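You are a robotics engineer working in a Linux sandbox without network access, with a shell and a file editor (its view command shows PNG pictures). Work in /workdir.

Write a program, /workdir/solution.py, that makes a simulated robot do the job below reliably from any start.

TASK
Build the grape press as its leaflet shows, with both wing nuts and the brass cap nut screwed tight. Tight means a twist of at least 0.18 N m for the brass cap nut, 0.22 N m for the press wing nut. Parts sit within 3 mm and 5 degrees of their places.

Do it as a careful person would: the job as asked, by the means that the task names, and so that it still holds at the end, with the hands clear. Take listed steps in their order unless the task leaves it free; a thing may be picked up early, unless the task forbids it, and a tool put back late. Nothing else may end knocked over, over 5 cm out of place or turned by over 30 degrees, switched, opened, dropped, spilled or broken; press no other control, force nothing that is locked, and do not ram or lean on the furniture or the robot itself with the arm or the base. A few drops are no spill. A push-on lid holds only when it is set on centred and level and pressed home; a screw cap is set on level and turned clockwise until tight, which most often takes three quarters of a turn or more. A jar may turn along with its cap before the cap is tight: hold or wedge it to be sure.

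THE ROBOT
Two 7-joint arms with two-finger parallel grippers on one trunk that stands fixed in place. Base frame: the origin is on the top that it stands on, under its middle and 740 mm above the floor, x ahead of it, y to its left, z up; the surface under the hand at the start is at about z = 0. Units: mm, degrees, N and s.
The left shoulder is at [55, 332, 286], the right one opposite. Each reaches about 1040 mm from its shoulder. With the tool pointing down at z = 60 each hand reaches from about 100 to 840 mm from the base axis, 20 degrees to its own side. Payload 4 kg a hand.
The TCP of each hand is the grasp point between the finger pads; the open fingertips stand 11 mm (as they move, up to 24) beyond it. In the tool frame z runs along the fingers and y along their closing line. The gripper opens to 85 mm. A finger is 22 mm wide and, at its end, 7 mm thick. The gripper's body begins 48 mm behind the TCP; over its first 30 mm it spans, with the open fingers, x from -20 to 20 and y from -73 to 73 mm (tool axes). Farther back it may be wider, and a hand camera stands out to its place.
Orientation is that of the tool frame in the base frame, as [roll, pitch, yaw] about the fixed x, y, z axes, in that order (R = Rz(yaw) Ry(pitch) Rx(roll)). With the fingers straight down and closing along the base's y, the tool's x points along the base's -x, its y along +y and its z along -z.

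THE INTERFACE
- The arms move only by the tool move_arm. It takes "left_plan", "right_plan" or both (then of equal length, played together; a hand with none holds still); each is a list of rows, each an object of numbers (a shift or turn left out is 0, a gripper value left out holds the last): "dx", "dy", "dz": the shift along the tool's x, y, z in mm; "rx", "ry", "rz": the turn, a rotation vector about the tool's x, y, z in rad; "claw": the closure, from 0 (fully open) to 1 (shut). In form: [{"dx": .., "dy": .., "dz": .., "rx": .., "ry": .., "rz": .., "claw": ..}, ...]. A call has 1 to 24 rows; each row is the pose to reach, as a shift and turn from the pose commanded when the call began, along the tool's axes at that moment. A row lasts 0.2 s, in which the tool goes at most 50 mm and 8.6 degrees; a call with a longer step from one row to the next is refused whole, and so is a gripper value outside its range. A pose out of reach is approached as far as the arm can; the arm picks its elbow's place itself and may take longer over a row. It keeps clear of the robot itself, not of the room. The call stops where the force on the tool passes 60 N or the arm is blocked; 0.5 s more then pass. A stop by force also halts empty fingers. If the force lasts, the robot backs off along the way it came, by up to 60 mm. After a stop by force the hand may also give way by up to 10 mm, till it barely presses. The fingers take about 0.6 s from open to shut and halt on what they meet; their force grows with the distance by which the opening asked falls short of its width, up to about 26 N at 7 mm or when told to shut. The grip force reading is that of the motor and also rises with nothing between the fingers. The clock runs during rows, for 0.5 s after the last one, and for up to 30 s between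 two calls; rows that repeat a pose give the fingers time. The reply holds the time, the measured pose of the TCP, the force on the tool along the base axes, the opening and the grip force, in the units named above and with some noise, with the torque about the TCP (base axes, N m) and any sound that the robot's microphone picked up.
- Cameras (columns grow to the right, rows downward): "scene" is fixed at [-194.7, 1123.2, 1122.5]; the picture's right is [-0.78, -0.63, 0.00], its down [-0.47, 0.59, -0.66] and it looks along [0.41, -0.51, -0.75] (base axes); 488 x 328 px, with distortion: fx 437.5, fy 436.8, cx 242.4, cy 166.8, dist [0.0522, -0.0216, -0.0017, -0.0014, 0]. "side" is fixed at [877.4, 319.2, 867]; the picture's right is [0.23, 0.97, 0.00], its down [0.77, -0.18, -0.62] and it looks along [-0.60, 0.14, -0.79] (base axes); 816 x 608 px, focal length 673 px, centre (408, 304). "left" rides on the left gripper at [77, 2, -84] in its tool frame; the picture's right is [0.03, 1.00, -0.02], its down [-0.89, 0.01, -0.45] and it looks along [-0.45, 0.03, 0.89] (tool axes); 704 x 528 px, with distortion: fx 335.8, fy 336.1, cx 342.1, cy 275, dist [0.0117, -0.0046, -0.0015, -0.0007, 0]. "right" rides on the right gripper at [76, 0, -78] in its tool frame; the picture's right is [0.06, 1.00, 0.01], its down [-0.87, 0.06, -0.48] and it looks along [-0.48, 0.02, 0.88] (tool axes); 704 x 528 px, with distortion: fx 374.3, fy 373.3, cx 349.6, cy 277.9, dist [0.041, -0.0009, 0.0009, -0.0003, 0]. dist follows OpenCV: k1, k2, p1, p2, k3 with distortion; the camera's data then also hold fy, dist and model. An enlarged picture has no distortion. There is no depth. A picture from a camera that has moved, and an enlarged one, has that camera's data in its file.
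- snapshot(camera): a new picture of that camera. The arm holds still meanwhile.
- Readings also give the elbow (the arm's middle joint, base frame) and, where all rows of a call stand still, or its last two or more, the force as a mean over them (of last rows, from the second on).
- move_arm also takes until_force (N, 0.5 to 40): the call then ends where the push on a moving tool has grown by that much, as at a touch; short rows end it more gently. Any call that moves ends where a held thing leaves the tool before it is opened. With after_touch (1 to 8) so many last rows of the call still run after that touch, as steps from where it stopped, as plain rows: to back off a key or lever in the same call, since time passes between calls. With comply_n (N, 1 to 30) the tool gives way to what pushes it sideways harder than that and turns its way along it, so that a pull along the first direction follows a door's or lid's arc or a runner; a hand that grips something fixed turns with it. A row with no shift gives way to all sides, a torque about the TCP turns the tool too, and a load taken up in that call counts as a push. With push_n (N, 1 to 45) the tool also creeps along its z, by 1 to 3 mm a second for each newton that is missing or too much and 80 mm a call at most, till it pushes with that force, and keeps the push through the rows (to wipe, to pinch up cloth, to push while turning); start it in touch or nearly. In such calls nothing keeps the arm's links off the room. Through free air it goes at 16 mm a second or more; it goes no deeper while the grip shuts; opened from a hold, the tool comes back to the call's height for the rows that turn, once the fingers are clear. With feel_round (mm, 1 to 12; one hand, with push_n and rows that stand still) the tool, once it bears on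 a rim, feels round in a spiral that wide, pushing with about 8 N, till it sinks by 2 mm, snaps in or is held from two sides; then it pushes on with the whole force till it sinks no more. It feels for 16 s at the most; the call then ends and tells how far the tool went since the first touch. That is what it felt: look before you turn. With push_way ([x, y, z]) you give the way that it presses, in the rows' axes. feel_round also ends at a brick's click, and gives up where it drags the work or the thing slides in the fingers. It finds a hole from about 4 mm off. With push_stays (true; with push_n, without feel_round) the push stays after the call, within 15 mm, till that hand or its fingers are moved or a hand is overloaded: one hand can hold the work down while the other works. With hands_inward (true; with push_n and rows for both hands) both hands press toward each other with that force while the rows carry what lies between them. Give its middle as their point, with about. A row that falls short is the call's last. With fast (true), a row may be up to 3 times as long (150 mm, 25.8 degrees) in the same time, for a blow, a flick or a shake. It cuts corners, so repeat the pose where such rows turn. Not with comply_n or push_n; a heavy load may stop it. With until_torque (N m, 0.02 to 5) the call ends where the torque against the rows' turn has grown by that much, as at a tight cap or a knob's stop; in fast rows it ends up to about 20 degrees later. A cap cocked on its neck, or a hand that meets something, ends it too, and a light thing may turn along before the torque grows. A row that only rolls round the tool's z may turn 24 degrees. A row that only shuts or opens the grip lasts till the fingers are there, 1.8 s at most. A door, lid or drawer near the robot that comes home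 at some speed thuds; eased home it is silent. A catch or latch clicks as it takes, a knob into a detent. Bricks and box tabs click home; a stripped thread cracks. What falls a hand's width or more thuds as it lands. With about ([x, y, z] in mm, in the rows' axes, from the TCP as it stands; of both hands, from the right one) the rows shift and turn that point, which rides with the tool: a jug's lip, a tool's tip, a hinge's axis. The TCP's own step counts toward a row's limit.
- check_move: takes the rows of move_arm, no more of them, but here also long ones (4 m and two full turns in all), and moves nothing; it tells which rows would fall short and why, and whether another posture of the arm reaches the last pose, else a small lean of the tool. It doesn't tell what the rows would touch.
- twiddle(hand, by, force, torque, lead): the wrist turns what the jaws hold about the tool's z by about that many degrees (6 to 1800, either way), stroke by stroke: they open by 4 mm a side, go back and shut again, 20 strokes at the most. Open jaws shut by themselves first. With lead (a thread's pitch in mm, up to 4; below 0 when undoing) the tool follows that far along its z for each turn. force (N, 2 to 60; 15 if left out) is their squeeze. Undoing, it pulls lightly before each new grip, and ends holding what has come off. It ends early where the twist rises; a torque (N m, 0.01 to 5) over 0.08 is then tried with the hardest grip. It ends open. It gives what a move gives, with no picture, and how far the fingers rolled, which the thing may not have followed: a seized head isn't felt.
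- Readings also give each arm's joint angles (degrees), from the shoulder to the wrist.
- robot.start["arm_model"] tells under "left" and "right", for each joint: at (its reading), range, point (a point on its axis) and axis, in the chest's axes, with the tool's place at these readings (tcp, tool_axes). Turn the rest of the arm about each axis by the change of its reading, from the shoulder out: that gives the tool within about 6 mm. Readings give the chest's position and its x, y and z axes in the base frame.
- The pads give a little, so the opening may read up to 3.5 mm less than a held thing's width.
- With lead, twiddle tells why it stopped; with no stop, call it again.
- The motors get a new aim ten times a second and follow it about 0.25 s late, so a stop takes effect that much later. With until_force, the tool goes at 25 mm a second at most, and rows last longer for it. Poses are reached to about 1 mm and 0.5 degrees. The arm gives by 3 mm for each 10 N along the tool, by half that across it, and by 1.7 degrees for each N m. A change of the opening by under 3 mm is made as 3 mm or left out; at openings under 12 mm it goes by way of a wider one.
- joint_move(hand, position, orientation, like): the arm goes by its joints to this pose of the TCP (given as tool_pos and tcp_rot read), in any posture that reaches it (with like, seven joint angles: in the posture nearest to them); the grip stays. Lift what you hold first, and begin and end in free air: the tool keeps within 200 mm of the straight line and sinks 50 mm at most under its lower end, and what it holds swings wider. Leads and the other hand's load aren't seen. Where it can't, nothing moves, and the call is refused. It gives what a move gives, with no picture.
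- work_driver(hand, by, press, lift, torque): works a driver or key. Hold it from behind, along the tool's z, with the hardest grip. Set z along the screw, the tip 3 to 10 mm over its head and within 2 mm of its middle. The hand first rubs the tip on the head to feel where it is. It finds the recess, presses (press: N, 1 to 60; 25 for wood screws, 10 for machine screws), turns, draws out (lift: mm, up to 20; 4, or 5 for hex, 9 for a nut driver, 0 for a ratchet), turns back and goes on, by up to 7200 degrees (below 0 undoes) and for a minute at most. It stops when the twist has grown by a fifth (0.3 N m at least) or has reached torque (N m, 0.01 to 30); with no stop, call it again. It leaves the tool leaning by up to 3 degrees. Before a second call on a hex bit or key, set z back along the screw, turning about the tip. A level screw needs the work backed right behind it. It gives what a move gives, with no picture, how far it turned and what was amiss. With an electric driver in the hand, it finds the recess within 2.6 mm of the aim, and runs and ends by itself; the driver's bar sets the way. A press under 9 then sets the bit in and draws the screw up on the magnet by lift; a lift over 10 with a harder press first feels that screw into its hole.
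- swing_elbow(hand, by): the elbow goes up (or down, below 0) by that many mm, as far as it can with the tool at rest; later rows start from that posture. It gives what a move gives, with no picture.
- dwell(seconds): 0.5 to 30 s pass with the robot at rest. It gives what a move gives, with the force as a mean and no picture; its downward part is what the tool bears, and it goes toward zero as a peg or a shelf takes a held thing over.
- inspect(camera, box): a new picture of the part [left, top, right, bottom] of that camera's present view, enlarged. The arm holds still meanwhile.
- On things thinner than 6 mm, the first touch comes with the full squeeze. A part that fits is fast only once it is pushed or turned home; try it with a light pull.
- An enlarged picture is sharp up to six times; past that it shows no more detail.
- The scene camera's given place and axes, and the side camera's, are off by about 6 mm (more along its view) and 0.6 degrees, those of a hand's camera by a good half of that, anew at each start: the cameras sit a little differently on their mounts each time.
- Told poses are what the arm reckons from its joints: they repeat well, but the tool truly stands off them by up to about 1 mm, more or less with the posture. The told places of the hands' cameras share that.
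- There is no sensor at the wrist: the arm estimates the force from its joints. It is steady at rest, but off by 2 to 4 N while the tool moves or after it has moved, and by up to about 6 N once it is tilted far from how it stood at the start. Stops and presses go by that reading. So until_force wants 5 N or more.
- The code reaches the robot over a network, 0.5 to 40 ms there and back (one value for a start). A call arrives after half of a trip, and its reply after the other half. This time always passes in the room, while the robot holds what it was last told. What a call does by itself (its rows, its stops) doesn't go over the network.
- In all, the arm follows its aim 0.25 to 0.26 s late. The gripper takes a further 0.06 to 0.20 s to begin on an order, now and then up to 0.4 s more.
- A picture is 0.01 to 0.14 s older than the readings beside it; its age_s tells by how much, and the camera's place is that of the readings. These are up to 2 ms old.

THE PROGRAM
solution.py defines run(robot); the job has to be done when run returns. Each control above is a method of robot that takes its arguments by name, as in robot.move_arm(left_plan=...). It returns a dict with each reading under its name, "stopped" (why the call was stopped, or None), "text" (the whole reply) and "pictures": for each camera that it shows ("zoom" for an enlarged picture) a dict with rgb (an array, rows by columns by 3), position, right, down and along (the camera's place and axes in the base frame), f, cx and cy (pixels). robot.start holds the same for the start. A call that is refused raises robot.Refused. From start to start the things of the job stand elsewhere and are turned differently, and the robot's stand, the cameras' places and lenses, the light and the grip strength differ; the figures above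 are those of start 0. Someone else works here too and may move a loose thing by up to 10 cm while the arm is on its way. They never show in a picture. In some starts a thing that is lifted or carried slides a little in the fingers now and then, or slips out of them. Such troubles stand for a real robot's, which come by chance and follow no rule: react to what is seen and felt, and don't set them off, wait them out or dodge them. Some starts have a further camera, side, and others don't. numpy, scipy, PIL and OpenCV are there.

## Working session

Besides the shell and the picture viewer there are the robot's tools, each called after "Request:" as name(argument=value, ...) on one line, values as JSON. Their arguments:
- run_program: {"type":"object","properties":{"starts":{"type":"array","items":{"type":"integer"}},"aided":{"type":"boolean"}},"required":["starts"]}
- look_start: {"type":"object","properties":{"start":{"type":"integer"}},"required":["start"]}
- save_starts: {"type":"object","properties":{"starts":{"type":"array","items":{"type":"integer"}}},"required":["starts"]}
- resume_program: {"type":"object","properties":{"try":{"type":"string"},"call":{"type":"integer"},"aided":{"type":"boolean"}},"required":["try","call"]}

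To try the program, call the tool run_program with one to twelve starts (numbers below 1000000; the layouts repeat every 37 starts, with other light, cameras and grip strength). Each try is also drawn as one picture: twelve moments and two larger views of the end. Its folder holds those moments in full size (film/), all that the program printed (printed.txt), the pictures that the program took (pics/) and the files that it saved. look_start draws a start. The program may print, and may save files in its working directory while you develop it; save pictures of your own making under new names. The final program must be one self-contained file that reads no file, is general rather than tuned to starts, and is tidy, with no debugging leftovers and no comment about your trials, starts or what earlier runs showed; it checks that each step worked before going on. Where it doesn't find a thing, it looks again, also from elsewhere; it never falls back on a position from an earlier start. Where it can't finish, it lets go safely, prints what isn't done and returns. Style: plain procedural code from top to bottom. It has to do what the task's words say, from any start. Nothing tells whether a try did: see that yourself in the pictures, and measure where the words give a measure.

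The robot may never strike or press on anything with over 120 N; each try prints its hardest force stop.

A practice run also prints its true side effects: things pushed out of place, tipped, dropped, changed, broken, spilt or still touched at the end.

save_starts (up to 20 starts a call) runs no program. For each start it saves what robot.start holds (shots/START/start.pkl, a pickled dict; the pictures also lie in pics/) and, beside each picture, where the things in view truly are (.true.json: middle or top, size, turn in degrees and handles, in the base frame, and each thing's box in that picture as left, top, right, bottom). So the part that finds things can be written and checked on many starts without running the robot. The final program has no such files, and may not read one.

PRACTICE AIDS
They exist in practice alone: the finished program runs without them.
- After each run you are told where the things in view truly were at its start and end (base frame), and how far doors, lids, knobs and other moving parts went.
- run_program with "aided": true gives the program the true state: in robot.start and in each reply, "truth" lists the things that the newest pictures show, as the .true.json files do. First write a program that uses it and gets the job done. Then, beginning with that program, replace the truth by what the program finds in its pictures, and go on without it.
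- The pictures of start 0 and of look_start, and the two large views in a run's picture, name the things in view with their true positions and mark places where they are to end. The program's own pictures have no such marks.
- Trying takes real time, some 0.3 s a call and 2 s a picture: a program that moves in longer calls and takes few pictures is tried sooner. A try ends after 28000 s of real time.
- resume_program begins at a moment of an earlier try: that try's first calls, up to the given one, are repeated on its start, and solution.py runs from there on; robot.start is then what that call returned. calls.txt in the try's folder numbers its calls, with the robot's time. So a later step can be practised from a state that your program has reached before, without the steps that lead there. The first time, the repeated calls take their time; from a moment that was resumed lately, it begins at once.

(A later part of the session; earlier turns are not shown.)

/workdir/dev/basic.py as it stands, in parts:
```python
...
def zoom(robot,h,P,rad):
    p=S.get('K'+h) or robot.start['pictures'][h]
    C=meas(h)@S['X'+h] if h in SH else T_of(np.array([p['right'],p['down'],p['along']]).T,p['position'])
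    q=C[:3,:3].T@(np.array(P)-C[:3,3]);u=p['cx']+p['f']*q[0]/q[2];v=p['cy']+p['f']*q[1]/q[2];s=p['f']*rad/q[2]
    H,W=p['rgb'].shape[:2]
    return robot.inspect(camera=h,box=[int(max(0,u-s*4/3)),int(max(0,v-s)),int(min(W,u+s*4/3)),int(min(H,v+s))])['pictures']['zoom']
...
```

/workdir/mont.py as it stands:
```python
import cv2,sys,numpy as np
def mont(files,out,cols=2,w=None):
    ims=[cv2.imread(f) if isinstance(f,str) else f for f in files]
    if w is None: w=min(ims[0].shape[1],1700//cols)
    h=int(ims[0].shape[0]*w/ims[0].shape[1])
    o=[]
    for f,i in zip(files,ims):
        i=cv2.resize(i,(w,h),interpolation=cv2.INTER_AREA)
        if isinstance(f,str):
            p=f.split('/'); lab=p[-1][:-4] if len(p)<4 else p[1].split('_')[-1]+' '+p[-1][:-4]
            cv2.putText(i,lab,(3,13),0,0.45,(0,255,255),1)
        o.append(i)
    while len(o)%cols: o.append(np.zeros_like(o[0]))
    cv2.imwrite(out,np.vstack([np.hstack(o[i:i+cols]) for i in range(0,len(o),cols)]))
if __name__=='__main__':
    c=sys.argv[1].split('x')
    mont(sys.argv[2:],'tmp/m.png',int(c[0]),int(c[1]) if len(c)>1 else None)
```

```bash
cd /workdir; grep -E "skip|reach" runs/007_start22/printed.txt; tail -n 26 runs/007_start22/printed.txt | cut -c1-100; python3 -c "
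import pickle
from mont import mont
V=pickle.load(open('runs/007_start22/views2.pkl','rb'))
print([(i,v['name']) for i,v in enumerate(V)])
g=lambda L:[V[i]['pic']['rgb'][...,::-1].copy() for i in L]
mont(g([1,2,3,5]),'tmp/m1.png',2)
mont(g([7,12,13,14]),'tmp/m2.png',2)
"
```

```text
left n 34 t 51.8 err [-40.   13.8   1.8] [ 55.76 -13.97 103.49] [0.7, -0.2, -0.7] 85.1 [33.7, 53.3, 18.8, 32.6, -4.0, 117.4, 28.1] [ -16.   61.   17.  122. -137.] None [('left hand out of reach, approached as far as the arm can', 'row 19 (row 19: joint 6 at its end (1 is at the shoulder); short by 2.0 mm and 4.0 degrees)')]
left n 3 t 57.1 err [-1.   1.  -8.8] [-0.07 -0.34  0.38] [0.5, -1.2, -0.3] 85.1 [12.5, 60.0, -21.4, 21.7, 0.6, 117.4, 133.5] [ -16.   61.   17.  122. -137.] None [('left hand out of reach, approached as far as the arm can', 'row 3 (row 3: joint 6 at its end (1 is at the shoulder); short by 10.0 mm and 0.0 degrees)')]
right n 8 t 78.7 err [-23.9  -4.7   5.3] [-3.71 -0.77 -1.45] [-1.7, -0.2, 0.4] 85.1 [-36.6, 60.2, -40.4, 33.5, -0.4, 117.5, 119.2] [-26.  66.  17. 130. 126.] None [('right hand out of reach, approached as far as the arm can', 'row 8 (row 8: joint 6 at its end (1 is at the shoulder); short by 25.0 mm and 4.0 degrees)')]
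right n 4 t 81.2 err [ -0.1   0.2 -48.4] [ 0.06 -0.36 -0.55] [0.7, -2.0, -1.9] 85.1 [-35.0, 68.6, -44.3, 27.9, 3.0, 117.4, 120.7] [-26.  66.  17. 130. 126.] None [('right hand out of reach, approached as far as the arm can', 'row 3 (row 3: joint 6 at its end (1 is at the shoulder); short by 7.0 mm and 0.0 degrees)')]
left n 34 t 118.7 err [ 179.7  658.2 -154.6] [-27.63  58.54 -24.85] [2.4, -0.5, -0.3] 85.1 [22.1, 29.6, 31.6, 48.8, 1.3, 117.5, -13.8] [-82.  61.   0. 147.  90.] None [('left hand out of reach, approached as far as the arm can', 'row 13 (row 13: joint 6 at its end (1 is at the shoulder); short by 14.0 mm and 2.0 degrees)')]
right n 11 t 100.3 err [-0.4 -0.2 -0.1] [-0.   -0.19 -0.05] [0.1, -1.0, -1.9] 85.1 [30.3, 6.6, -36.7
right n 3 t 101.5 err [-0.8  0.2 -0.5] [-0.2  0.  -0.1] [0.2, -0.6, -1.8] 85.1 [34.8, 17.1, -35.5, 1
right n 3 t 102.6 err [-0.8 -0.4  0. ] [ 0.2  -0.19 -0.05] [0.5, 0.0, -2.3] 85.1 [30.0, 6.4, -36.8, 
right n 16 t 106.3 err [-0.6 -0.1 -0.2] [ 0.26 -0.28 -0.07] [0.1, -0.9, -0.9] 85.1 [79.9, 8.6, -45.1
right n 4 t 109.9 err [-0.3 -0.3 -0.3] [ 0.11 -0.24  0.02] [1.2, -1.1, -0.8] 85.1 [136.3, 25.0, 20.8
right n 4 t 111.2 err [-0.4 -0.4  0. ] [0.29 0.13 0.17] [1.8, -1.1, -2.8] 85.1 [137.5, 4.5, 18.8, 11
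right n 12 t 114.8 err [-1.   0.9  0.1] [-0.2  0.1  0. ] [0.3, -2.3, -2.0] 85.1 [68.7, 12.5, 51.7, 8
left n 34 t 118.7 err [ 179.7  658.2 -154.6] [-27.63  58.54 -24.85] [2.4, -0.5, -0.3] 85.1 [22.1, 29
right n 8 t 121.6 err [-0.2 -0.2 -0.7] [-0.14 -0.04 -0.1 ] [1.1, 0.0, -1.0] 85.1 [61.4, 11.1, 41.9, 
right n 1 t 122.3 err [-0.3 -0.1 -0.8] [-0.14 -0.04 -0.1 ] [1.1, 0.0, -1.0] 85.1 [61.4, 11.1, 41.9, 
Traceback (most recent call last):
  File "solution.py", line 121, in run
    p=zoom(robot,'left',[400,-150,450],130)
  File "solution.py", line 47, in zoom
    return robot.inspect(camera=h,box=[int(max(0,u-s*4/3)),int(max(0,v-s)),int(min(W,u+s*4/3)),int(m
           ~~~~~~~~~~~~~^^^^^^^^^^^^^^^^^^^^^^^^^^^^^^^^^^^^^^^^^^^^^^^^^^^^^^^^^^^^^^^^^^^^^^^^^^^^
Refused: 1114 is not a number from 0 to 704Traceback (most recent call last):
  File "<string>", line 4, in <module>
    V=pickle.load(open('runs/007_start22/views2.pkl','rb'))
                  ~~~~^^^^^^^^^^^^^^^^^^^^^^^^^^^^^^^^^^^^
FileNotFoundError: [Errno 2] No such file or directory: 'runs/007_start22/views2.pkl'
```

```bash
cd /workdir; F=($(ls runs/007_start22/pics/*zoom.png)); echo ${#F[@]} ${F[@]##*/}; python3 mont.py 2 ${F[1]} ${F[2]} ${F[3]} ${F[5]}; cp tmp/m.png tmp/m1.png; python3 mont.py 2 ${F[7]} ${F[12]} ${F[13]} ${F[14]}; cp tmp/m.png tmp/m2.png;  python3 mont.py 3x560 ${F[16]} ${F[18]} ${F[20]} ${F[21]} ${F[24]} ${F[27]} ${F[28]} ${F[29]} ${F[31]}
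```

```text
32 006_zoom.png 007_zoom.png 012_zoom.png 013_zoom.png 018_zoom.png 019_zoom.png 024_zoom.png 025_zoom.png 026_zoom.png 030_zoom.png 031_zoom.png 032_zoom.png 037_zoom.png 038_zoom.png 039_zoom.png 044_zoom.png 045_zoom.png 049_zoom.png 050_zoom.png 055_zoom.png 056_zoom.png 061_zoom.png 062_zoom.png 068_zoom.png 069_zoom.png 074_zoom.png 075_zoom.png 081_zoom.png 088_zoom.png 093_zoom.png 098_zoom.png 103_zoom.png
```

View /workdir/tmp/m1.png

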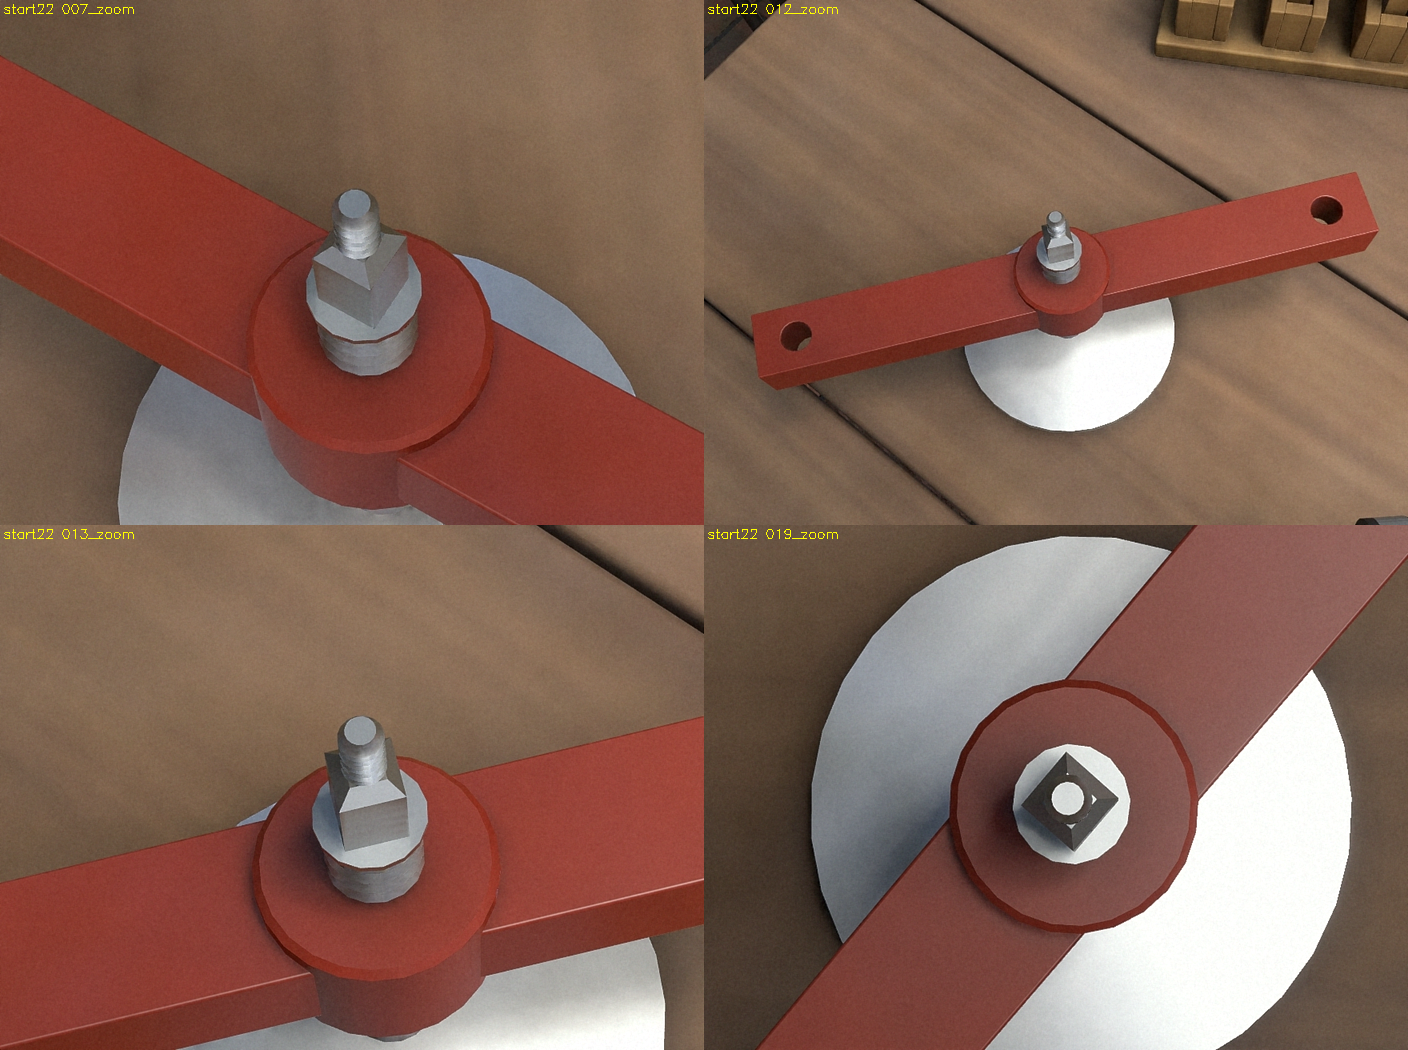

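View /workdir/tmp/m2.png

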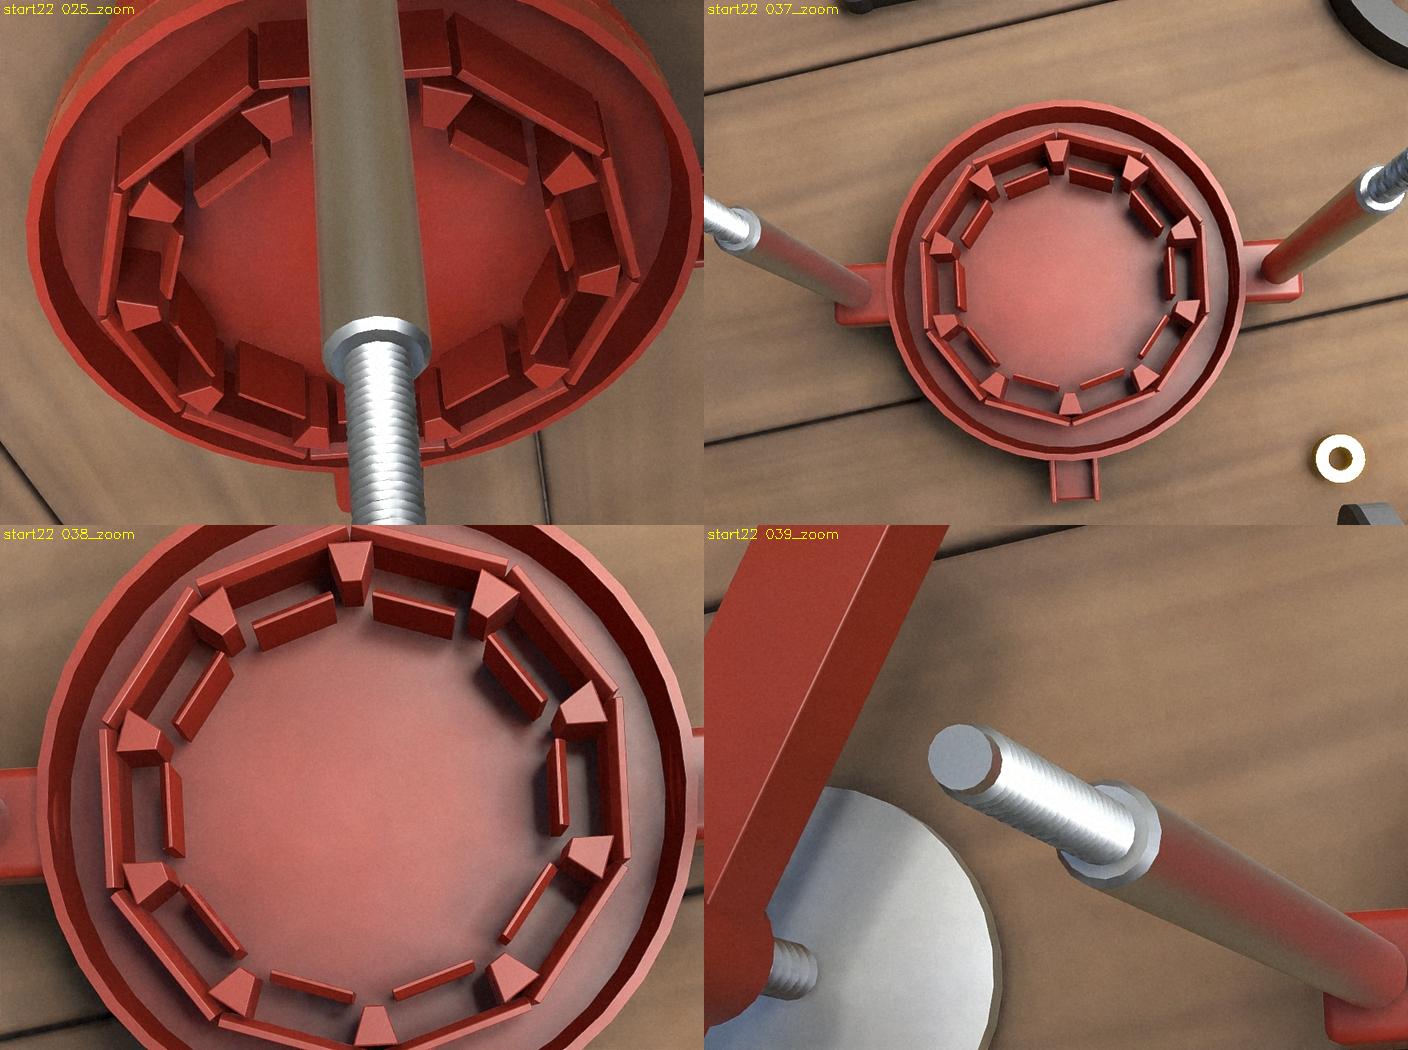

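View /workdir/tmp/m.png

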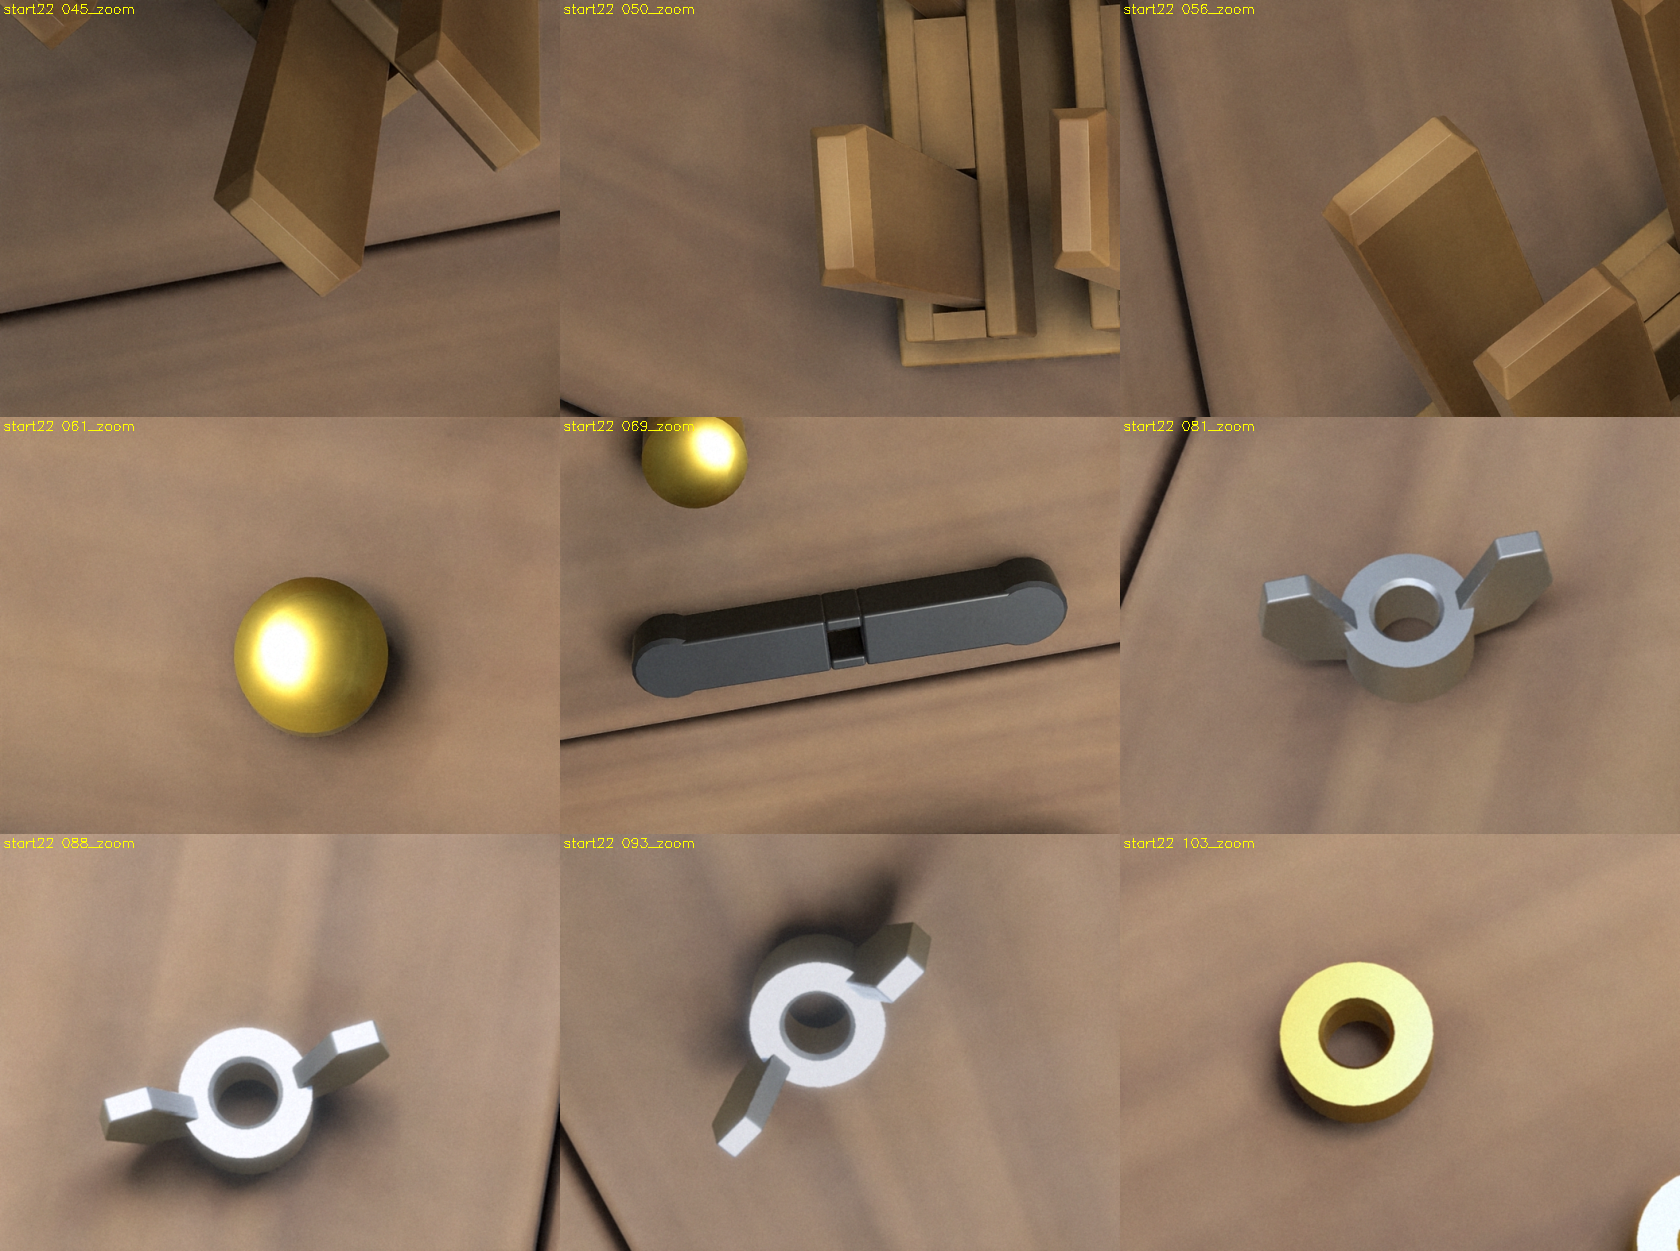

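```bash
cd /workdir; mkdir -p src; cat > src/a_geom.py <<'E'
"""Builds the grape press: strainer, ten staves, hoop, crossbar, washers, wing nuts, handle, cap nut.

Things are found and measured by fitting edge models to the pictures of the hand cameras.
Poses are 4 x 4 matrices in the base frame; lengths are in mm and angles in degrees.
"""
import itertools
from types import SimpleNamespace as Record

import cv2
import numpy as np
from numpy.linalg import inv, norm
from scipy.spatial import ConvexHull
from scipy.spatial.transform import Rotation


# ---------------------------------------------------------------- poses

def shift(x=0.0, y=0.0, z=0.0):
    pose = np.eye(4)
    pose[:3, 3] = x, y, z
    return pose


def turn(x=0.0, y=0.0, z=0.0):
    """The turn by a rotation vector."""
    pose = np.eye(4)
    pose[:3, :3] = cv2.Rodrigues(np.radians(np.array([x, y, z], float)))[0]
    return pose


def apply(pose, points):
    return np.asarray(points, float) @ pose[:3, :3].T + pose[:3, 3]


def turn_of(pose):
    return Rotation.from_matrix(pose[:3, :3]).as_rotvec(degrees=True)


def yaw_of(pose):
    return np.degrees(np.arctan2(pose[1, 0], pose[0, 0]))


def lean_of(pose):
    return np.degrees(np.arccos(np.clip(pose[2, 2], -1, 1)))


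def wrap(angle, period=360):
    return (angle + period / 2) % period - period / 2


def swing(a, b):
    """The smallest turn that takes direction a to direction b, as a rotation vector."""
    axis = np.cross(a, b)
    return axis / max(norm(axis), 1e-9) * np.degrees(np.arctan2(norm(axis), np.dot(a, b)))


def nudged(pose, step):
    """The pose, shifted and turned along its own axes."""
    return pose @ shift(*step[:3]) @ turn(*step[3:6])


E
cat > src/b_shapes.py <<'E'
# ---------------------------------------------------------------- shapes

def block(corners, pose=np.eye(4)):
    """A convex solid: its face planes and its edges."""
    corners = apply(pose, corners)
    hull = ConvexHull(corners)
    edges = []
    for face, others in enumerate(hull.neighbors):
        for other in others[others > face]:
            if hull.equations[face, :3] @ hull.equations[other, :3] < 0.99:
                edges.append(corners[np.intersect1d(hull.simplices[face], hull.simplices[other])])
    return Record(planes=np.unique(hull.equations.round(5), axis=0), edges=edges, profile=None)


def loft(*levels, pose=np.eye(4)):
    """A convex solid through the rectangles (x0, x1, y0, y1, z)."""
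    return block([(x, y, z) for x0, x1, y0, y1, z in levels for x in (x0, x1) for y in (y0, y1)], pose)


def box(x0, x1, y0, y1, z0, z1, pose=np.eye(4)):
    return loft((x0, x1, y0, y1, z0), (x0, x1, y0, y1, z1), pose=pose)


def lathe(*profile, x=0.0, y=0.0, smooth=()):
    """An upright solid of revolution through the points (radius, z); the smooth ones show no edge."""
    return Record(profile=np.array(profile, float), centre=np.array([x, y, 0.0]), smooth=smooth)


def shape(solids, spacing):
    """Solids with points along their edges, and the edges' directions there."""
    points, ways = [], []
    for solid in solids:
        if solid.profile is None:
            for a, b in solid.edges:
                count = int(norm(b - a) / spacing + 0.5)
                points += [a + (b - a) * (i + 0.5) / count for i in range(count)]
                ways += [(b - a) / norm(b - a)] * count
            continue
        for index, (radius, z) in enumerate(solid.profile):
            if radius > 0 and index not in solid.smooth:
                for a in np.linspace(0, 2 * np.pi, max(int(2 * np.pi * radius / spacing), min(int(5 * radius), 24)), False):
                    points.append(solid.centre + (radius * np.cos(a), radius * np.sin(a), z))
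                    ways.append((-np.sin(a), np.cos(a), 0))
    points = np.array(points)
    return Record(solids=solids, spacing=spacing, points=points, ways=np.array(ways),
                  bounds=box(*np.array([points.min(0) - 1, points.max(0) + 1]).T.ravel()))


def outline(form, eye):
    """The edge points of a shape and the points on the contours of its round solids, seen from eye."""
    points, ways = [form.points], [form.ways]
    for solid in form.solids:
        if solid.profile is None:
            continue
        x, y, z = eye - solid.centre
        for (r0, z0), (r1, z1) in zip(solid.profile, solid.profile[1:]):
            count = int(abs(z1 - z0) / form.spacing + 0.5)
            cosine = (r0 + (r1 - r0) * (z - z0) / (z1 - z0)) / (np.hypot(x, y) + 1e-9) if count else 1
            if abs(cosine) < 1:
                for a in np.arctan2(y, x) + np.arccos(cosine) * np.array([-1, 1]):
                    low, high = (solid.centre + (r * np.cos(a), r * np.sin(a), h) for r, h in ((r0, z0), (r1, z1)))
                    points.append(low + np.outer((np.arange(count) + 0.5) / count, high - low))
                    ways.append(np.tile((high - low) / norm(high - low), (count, 1)))
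    return np.vstack(points), np.vstack(ways)


def hides(solid, points, eye):
    """Which of the points lie behind the solid, seen from eye."""
    ray = eye - points
    length = norm(ray, axis=1, keepdims=True)
    ray = ray / length
    with np.errstate(all="ignore"):
        if solid.profile is None:
            rate = ray @ solid.planes[:, :3].T + 1e-12
            meet = -(points @ solid.planes[:, :3].T + solid.planes[:, 3] + 0.05) / rate
            enter = np.where(rate < 0, meet, 0).max(1)
            return enter < np.where(rate > 0, meet, length).min(1)
        x, y, z = (points - solid.centre).T[:, :, None]
        u, v, w = ray.T[:, :, None]
        (r0, z0), (dr, dz) = solid.profile[:-1].T, np.diff(solid.profile, axis=0).T
        dz = np.where(dz == 0, 1e-3, dz)
        radius, growth = r0 + dr * (z - z0) / dz, dr * w / dz
        a, b, c = u * u + v * v - growth ** 2, x * u + y * v - radius * growth, x * x + y * y - radius ** 2
        hidden = np.zeros(len(points), bool)
        for sign in (-1, 1):
            meet = (-b + sign * np.sqrt(b * b - a * c)) / a
            share = (z + meet * w - z0) / dz
            hidden |= ((meet > 0.3) & (meet < length) & (share >= 0) & (share <= 1)).any(1)
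        return hidden


def hidden_by(bodies, points, eye):
    """Which of the points lie behind one of the bodies, each a shape with its pose and size."""
    hidden = np.zeros(len(points), bool)
    for form, placing in bodies:
        back = inv(placing)
        local, local_eye = apply(back, points), apply(back, eye)
        open_ = np.flatnonzero(~hidden & hides(form.bounds, local, local_eye))
        for solid in form.solids:
            if len(open_):
                behind = hides(solid, local[open_], local_eye)
                hidden[open_[behind]] = True
                open_ = open_[~behind]
    return hidden


E
cat > dev/dims.py <<'E'
import sys,glob,json,pickle
exec(open('src/a_geom.py').read());exec(open('src/b_shapes.py').read())
from mont import mont
def load(f):
    p=json.load(open(f[:-4]+'.json'));p['rgb']=cv2.imread(f)[...,::-1].copy();return mk(p)
def mk(p):
    C=np.eye(4);R=np.array([p['right'],p['down'],p['along']]).T;U,_,V=np.linalg.svd(R);C[:3,:3]=U@V;C[:3,3]=p['position']
    return Record(pose=C,f=p['f'],c=np.array([p['cx'],p['cy']]),rgb=p['rgb'],img=cv2.GaussianBlur(np.log(p['rgb'].astype('f4')+20),(0,0),0.9))
def proj(pic,C,P):
    q=apply(inv(C),P);return pic.c+pic.f*q[...,:2]/q[...,2:]
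def tri(obs):
    A=0;b=0
    for pic,uv in obs:
        d=pic.pose[:3,:3]@[*((np.array(uv)-pic.c)/pic.f),1];d/=norm(d);M=np.eye(3)-np.outer(d,d);A=A+M;b=b+M@pic.pose[:3,3]
    return np.linalg.solve(A,b)
F1=sorted(glob.glob('runs/005_start22/pics/*zoom.png'));F2=sorted(glob.glob('runs/007_start22/pics/*zoom.png'))
def sc(s): return np.diag([s,s,s,1.])
def vis(pic,C,form,T,others=()):
    P,D=outline(form,apply(inv(T),C[:3,3]));W=apply(T,P);uv=proj(pic,C,W)
    H,Wd=pic.rgb.shape[:2]
    ok=~hidden_by([(form,T),*others],W,C[:3,3])&(uv>4).all(1)&(uv<[Wd-5,H-5]).all(1)
    t=proj(pic,C,apply(T,P+D*0.1))-uv;t/=norm(t,axis=1,keepdims=True)
    return P[ok],uv[ok],t[ok],ok
def draw(pic,C,form,T,k=1):
    im=cv2.resize(pic.rgb[...,::-1].copy(),None,fx=k,fy=k)
    for u in vis(pic,C,form,T)[1]: cv2.circle(im,tuple(np.round(((u+.5)*k-.5)*16).astype(int)),14,(0,255,0),-1,cv2.LINE_AA,4)
    return im
E
cat > dev/models0.py <<'E'
def m_base(d):
    S=[lathe((0,d.zb),(d.R,d.zb),(d.R,d.zr),(d.Ri,d.zr),(d.Ri,d.zf),(0,d.zf))]
    for k in range(10):
        T=turn(z=36*k)
        S.append(loft((d.o0,d.o1,-d.ow,d.ow,d.zf),(d.o0,d.o1,-d.ow,d.ow,d.oz0),(d.o2,d.o1,-d.ow,d.ow,d.oz1),pose=T))
        S.append(loft((d.i0,d.i1,-d.iw,d.iw,d.zf),(d.i0,d.i1,-d.iw,d.iw,d.iz0),(d.i0,d.i2,-d.iw,d.iw,d.iz1),pose=T))
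        S.append(block([(r,sg*w,z) for r,w in((d.d0,d.dw0),(d.d1,d.dw1)) for sg in(-1,1) for z in(d.zf,d.dz)],turn(z=36*k+18)))
    for sg in(-1,1):
        S.append(lathe((d.pr,d.lz),(d.pr,d.pz0),(d.pr1,d.pz),(d.sr,d.pz),(d.sr,d.sz),(d.sr1,195),(0,195),x=sg*d.px))
        S.append(box(83,114.4,-13.4,13.4,d.lz0,d.lz-.6,turn(z=90+90*sg)))
        S.append(box(sg*d.s0,sg*d.s1,-d.sy,-83,d.zb,d.spz))
    return shape(S,4)
D_base=dict(R=85,Ri=81.5,zb=16,zr=34,zf=22,o0=61,o1=65,o2=63.5,ow=20,oz0=40,oz1=43,i0=48,i1=50.5,i2=49,iw=10.5,iz0=36,iz1=39,d0=50,d1=60,dw0=2.3,dw1=5.5,dz=39,pr=8,pr1=7,pz0=159,pz=160,sr=5,sr1=4.2,sz=194,px=104,lz=34,lz0=17,s0=9,s1=12,sy=110,spz=28)
E
cat > dev/t1.py <<'E'
exec(open('dev/dims.py').read());exec(open('dev/models0.py').read())
pics=[load(f) for f in [F1[1],F1[3],F2[6],F2[13]]]
T=shift(296,-11,-1)@turn(z=-91)@sc(.943)
f=m_base(Record(**D_base));print(len(f.points))
mont([draw(p,p.pose,f,T) for p in pics],'tmp/m.png',2)
E
PYTHONPATH=. python3 dev/t1.py
```

```text
Traceback (most recent call last):
  File "/workdir/dev/t1.py", line 1, in <module>
    exec(open('dev/dims.py').read());exec(open('dev/models0.py').read())
    ~~~~^^^^^^^^^^^^^^^^^^^^^^^^^^^^
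  File "<string>", line 2, in <module>
  File "<string>", line 9, in <module>
ModuleNotFoundError: No module named 'cv2'
```

View /workdir/tmp/m.png

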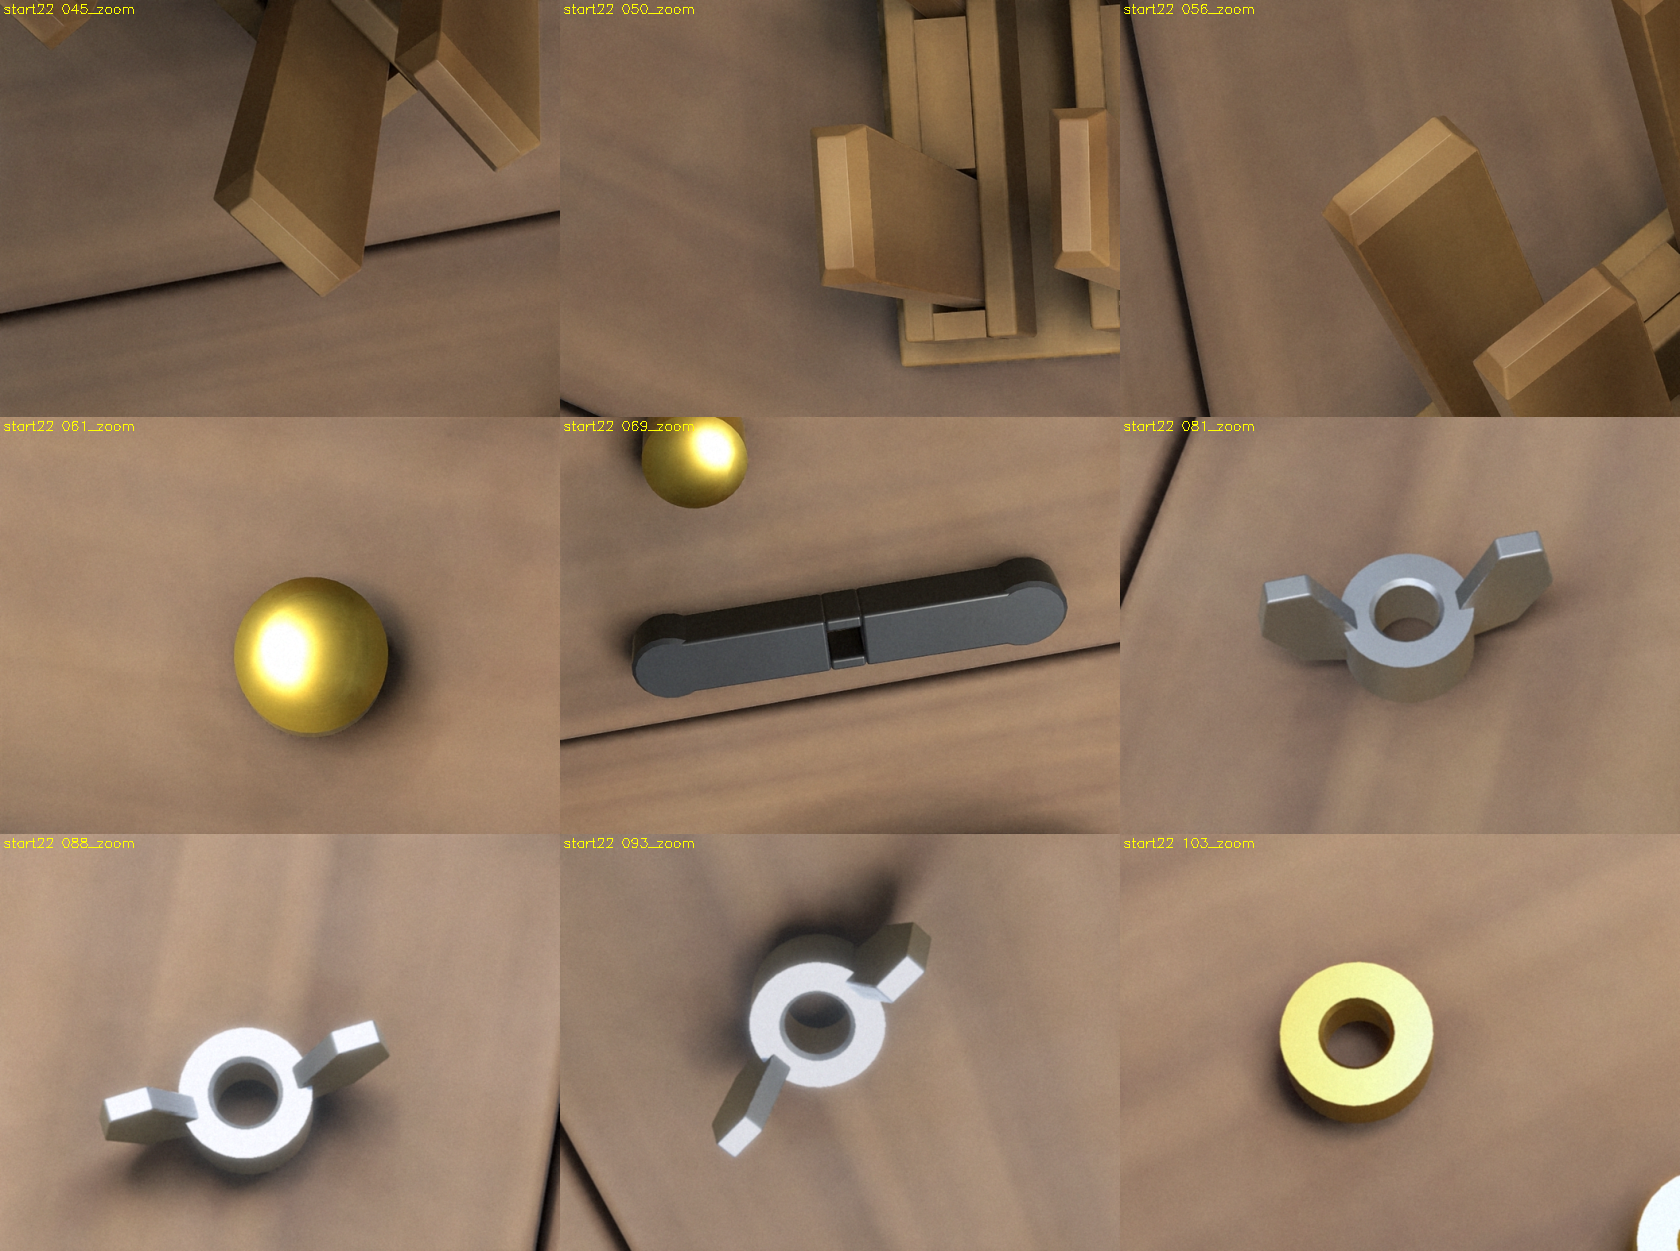

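```bash
cd /workdir; sed -i '1s/.*/import sys,glob,json,pickle;sys.path.insert(0,"\/workdir")/' dev/dims.py; cat >> dev/dims.py <<'E'
from scipy.spatial import cKDTree
def peaks(pic,uv,t,L):
    n=np.stack([-t[:,1],t[:,0]],1);d=np.arange(-L-2,L+3)
    pr=0
    for a in(-2,0,2):
        g=(uv+a*t)[:,None]+d[None,:,None]*n[:,None]
        pr=pr+cv2.remap(pic.img,g.astype('f4'),None,cv2.INTER_CUBIC,borderMode=cv2.BORDER_REPLICATE)/3
    g=norm(pr[:,2:]-pr[:,:-2],axis=2)
    a,b,c=g[:,:-2],g[:,1:-1],g[:,2:]
    pk=(b>a)&(b>=c)
    off=d[2:-2]+np.where(pk,0.5*(a-c)/np.minimum(a-2*b+c,-1e-9),0)
    return n,off,pk*b*b/(b*b+0.12**2)
def fitdims(mk_,D,pics,T0,s,X=None,free=None,sig=(8,6,4,3,2,1.5,1.2,1.2),vprior=(0.3,0.05),fitX=False,dprior=2.0,Tfree=(0,1,2,5),V=None):
    names=list(D) if free is None else free;D=dict(D);nv=len(pics)
    x=np.zeros(12+6*nv);
    if X is not None: x[6:12]=X
    if V is not None: x[12:]=V
    pri=np.r_[[30 if i in Tfree else 1e-3 for i in range(6)],[5,5,5,.5,.5,.5] if fitX else [1e-3]*6,np.tile(np.repeat(vprior,3),nv)]
    x0=np.zeros_like(x)
    if not fitX: x0[6:12]=x[6:12]
    Tf=lambda x:nudged(T0,x[:6])@sc(s)
    Cf=lambda x,i:nudged(nudged(pics[i].pose,x[6:12]),x[12+6*i:18+6*i])
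    for sg in sig:
        form=mk_(Record(**D));forms=[mk_(Record(**{**D,k:D[k]+1e-3})) for k in names]
        dat=[]
        for i,p in enumerate(pics):
            C=Cf(x,i);T=Tf(x);P,uv,t,ok=vis(p,C,form,T)
            if len(P)==0: continue
            n,off,w=peaks(p,uv,t,int(3*sg)+1)
            J=np.zeros((len(P),len(x)+len(names)))
            for j in [*range(12),*range(12+6*i,18+6*i)]:
                y=x.copy();y[j]+=1e-3;J[:,j]=((proj(p,Cf(y,i),apply(Tf(y),P))-uv)*n).sum(1)*1e3
            for j,f2 in enumerate(forms):
                Q=outline(f2,apply(inv(T),C[:3,3]))[0];dd,ix=cKDTree(Q).query(P)
                J[:,len(x)+j]=((proj(p,C,apply(T,Q[ix]))-uv)*n).sum(1)*1e3*(dd<5e-3)
            dat.append((J,off,w))
        J,off,w=[np.vstack(a) for a in zip(*dat)]
        dx=np.zeros(J.shape[1]);PI=np.r_[1/pri**2,[1/dprior**2]*len(names)]
        for it in range(6):
            k=w*np.exp(-.5*((off-(J@dx)[:,None])/sg)**2);tg=(k*off).sum(1)/(k.sum(1)+1e-9);W=k.sum(1)/(k.sum(1)+.3)/sg**2/3
            Hh=J.T@(J*W[:,None])+np.diag(PI)
            dx=np.linalg.solve(Hh,J.T@(W*tg)-PI*np.r_[x-x0,np.zeros(len(names))])
        x=x+dx[:len(x)]
        for j,k_ in enumerate(names): D[k_]+=dx[len(x)+j]
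    print('score',k.max(1).mean().round(3),'rms',np.sqrt((W*(tg-J@dx)**2).sum()/W.sum()).round(2))
    sd=np.sqrt(np.diag(inv(Hh)))[len(x):]
    if names: print(','.join('%s=%.2f%s'%(k,D[k],'?' if e>.25 else '') for k,e in zip(names,sd)))
    T=nudged(T0,x[:6]);print('pose',T[:3,3].round(2),round(yaw_of(T),2),'X',x[6:12].round(2),'V rms',x[12:].reshape(-1,6).std(0).round(2))
    return Record(D=D,T=T,X=x[6:12],V=x[12:],C=[Cf(x,i) for i in range(nv)])
E
cat > dev/t1.py <<'E'
exec(open('dev/dims.py').read());exec(open('dev/models0.py').read())
pics=[load(f) for f in F1[:6]+F2[6:15]]
T=shift(296,-11,-1)@turn(z=-91);s=.943
p=pics
for obs in ([(p[1],(197,241)),(p[2],(515,183)),(p[3],(99,376)),(p[4],(181,25))],[(p[3],(624,347)),(p[4],(488,498))],[(p[3],(339,133)),(p[13],(329,18))],[(p[3],(347,396)),(p[12],(351,502)),(p[1],(517,97))]):
    print(apply(inv(T@sc(s)),tri(obs)))
f=m_base(Record(**D_base));print(len(f.points))
mont([draw(p,p.pose,f,T@sc(s)) for p in [pics[1],pics[13]]],'tmp/m.png',2)
E
python3 dev/t1.py
```

```text
[ 21.00069749  11.61381949 245.8726754 ]
[100.50917249  -1.92590371 194.46364116]
[-2.14606787 62.77540589 45.73381465]
[  -8.48331307 -113.59415232    7.04358789]
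2582
```

View /workdir/tmp/m.png

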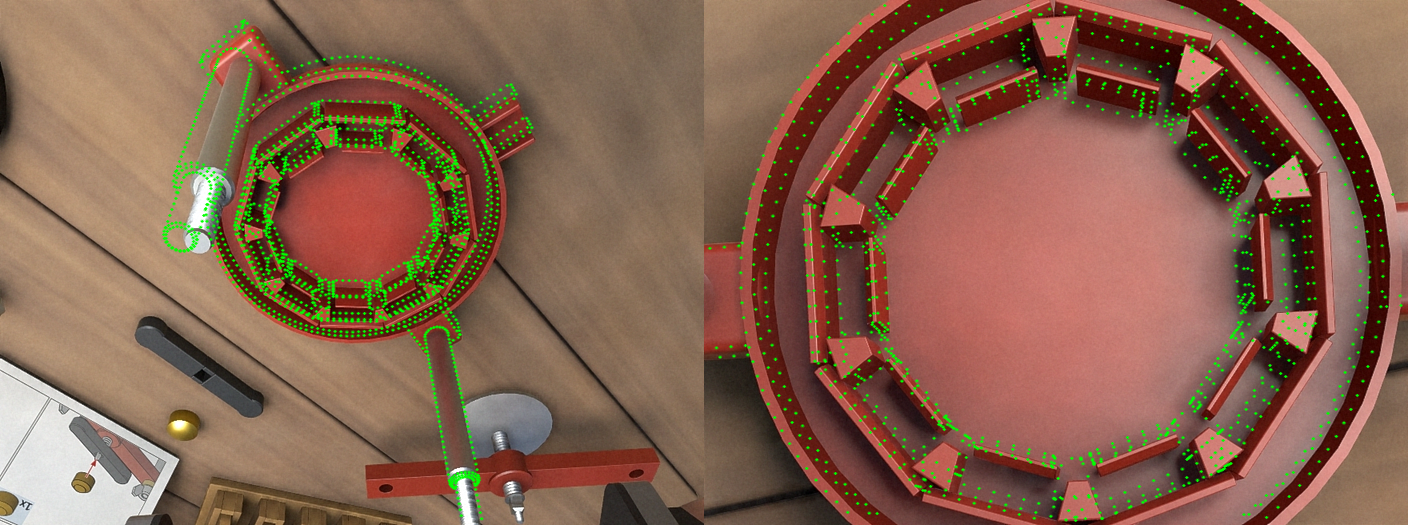

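```bash
cd /workdir; cat > dev/t1.py <<'E'
exec(open('dev/dims.py').read());exec(open('dev/models0.py').read())
from scipy.optimize import least_squares
pics=[load(f) for f in F1[:6]+F2[6:15]]
T=shift(296,-11,-1)@turn(z=-91);s=.943
p=pics;L=load
O=[[(p[1],(197,241)),(p[2],(515,183)),(p[3],(624,347)),(p[4],(488,498))],[(p[3],(99,376)),(p[4],(181,25)),(p[14],(257,233))],
 [(L(F1[7]),(360,333)),(L(F1[8]),(357,305)),(L(F2[1]),(354,204)),(L(F2[2]),(351,217)),(L(F2[3]),(360,206)),(L(F2[5]),(363,273))]]
def res(x): return np.concatenate([proj(q,nudged(q.pose,x[:6]),x[6+3*i:9+3*i])-uv for i,o in enumerate(O) for q,uv in o]+[x[:6]/[3,3,3,.3,.3,.3]])
r=least_squares(res,np.r_[np.zeros(6),np.concatenate([tri(o) for o in O])]);print(r.x.round(2),r.fun.round(1))
X=r.x[:6];A,B=r.x[6:9],r.x[9:12];print(norm(A-B)/2/s)
T=shift(*((A+B)/2)[:2],A[2]-195*s)@turn(z=np.degrees(np.arctan2(*(A-B)[1::-1])))
D=dict(D_base,px=norm(A-B)/2/s)
r=fitdims(m_base,D,pics,T,s,X=X,free=[],sig=(4,3,2),fitX=True)
r=fitdims(m_base,D,pics,r.T,s,X=r.X,V=r.V,sig=(6,5,4,4,3,3,2,2,1.5,1.2),fitX=True)
pickle.dump(r,open('tmp/base.pkl','wb'))
f=m_base(Record(**r.D))
mont([draw(pics[i],r.C[i],f,r.T@sc(s)) for i in [6,7,13,14]],'tmp/m.png',2)
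E
time python3 dev/t1.py
```

```text
[-1.3100e+00 -2.2700e+00 -3.7400e+00 -3.5000e-01  7.0000e-02 -2.6000e-01
  2.9253e+02 -1.0694e+02  1.7997e+02  2.9834e+02  8.5840e+01  1.7851e+02
  3.1455e+02  2.2806e+02  9.3100e+01] [ 0.5  0.3 -1.1 -1.2 -0.1  1.4  0.1  0.4 -0.2 -0.2  0.9  0.8 -0.4  0.2
  0.3  0.2 -0.9  1.1  1.  -0.8 -1.1  0.3 -2.7  1.3  2.7 -1.7 -0.4 -0.8
 -1.2 -1.2  0.2 -0.9]
102.26664162908544
score 0.537 rms 1.11
pose [294.77 -11.    -1.81] -91.59 X [-1.28 -2.37 -4.08 -0.44  0.09 -0.33] V rms [0.31 0.33 0.23 0.05 0.04 0.02]
score 0.725 rms 0.6
R=86.86,Ri=81.04?,zb=33.48,zr=33.28?,zf=27.56?,o0=63.43,o1=65.40,o2=65.40,ow=21.11,oz0=46.39,oz1=49.48,i0=49.92,i1=49.74,i2=50.17,iw=11.00,iz0=38.68?,iz1=48.63,d0=54.67,d1=64.71,dw0=2.59,dw1=5.73,dz=49.36,pr=7.95,pr1=6.82,pz0=158.65,pz=160.15,sr=4.81,sr1=4.00,sz=193.32,px=102.11,lz=41.50,lz0=19.65?,s0=9.99,s1=10.49,sy=109.17?,spz=33.47?
pose [294.55 -11.23  -1.42] -91.71 X [-0.27 -2.06 -5.57 -0.46 -0.12 -0.29] V rms [0.29 0.35 0.28 0.05 0.04 0.02]
real	0m19.403s
user	0m21.611s
sys	0m0.280s
```

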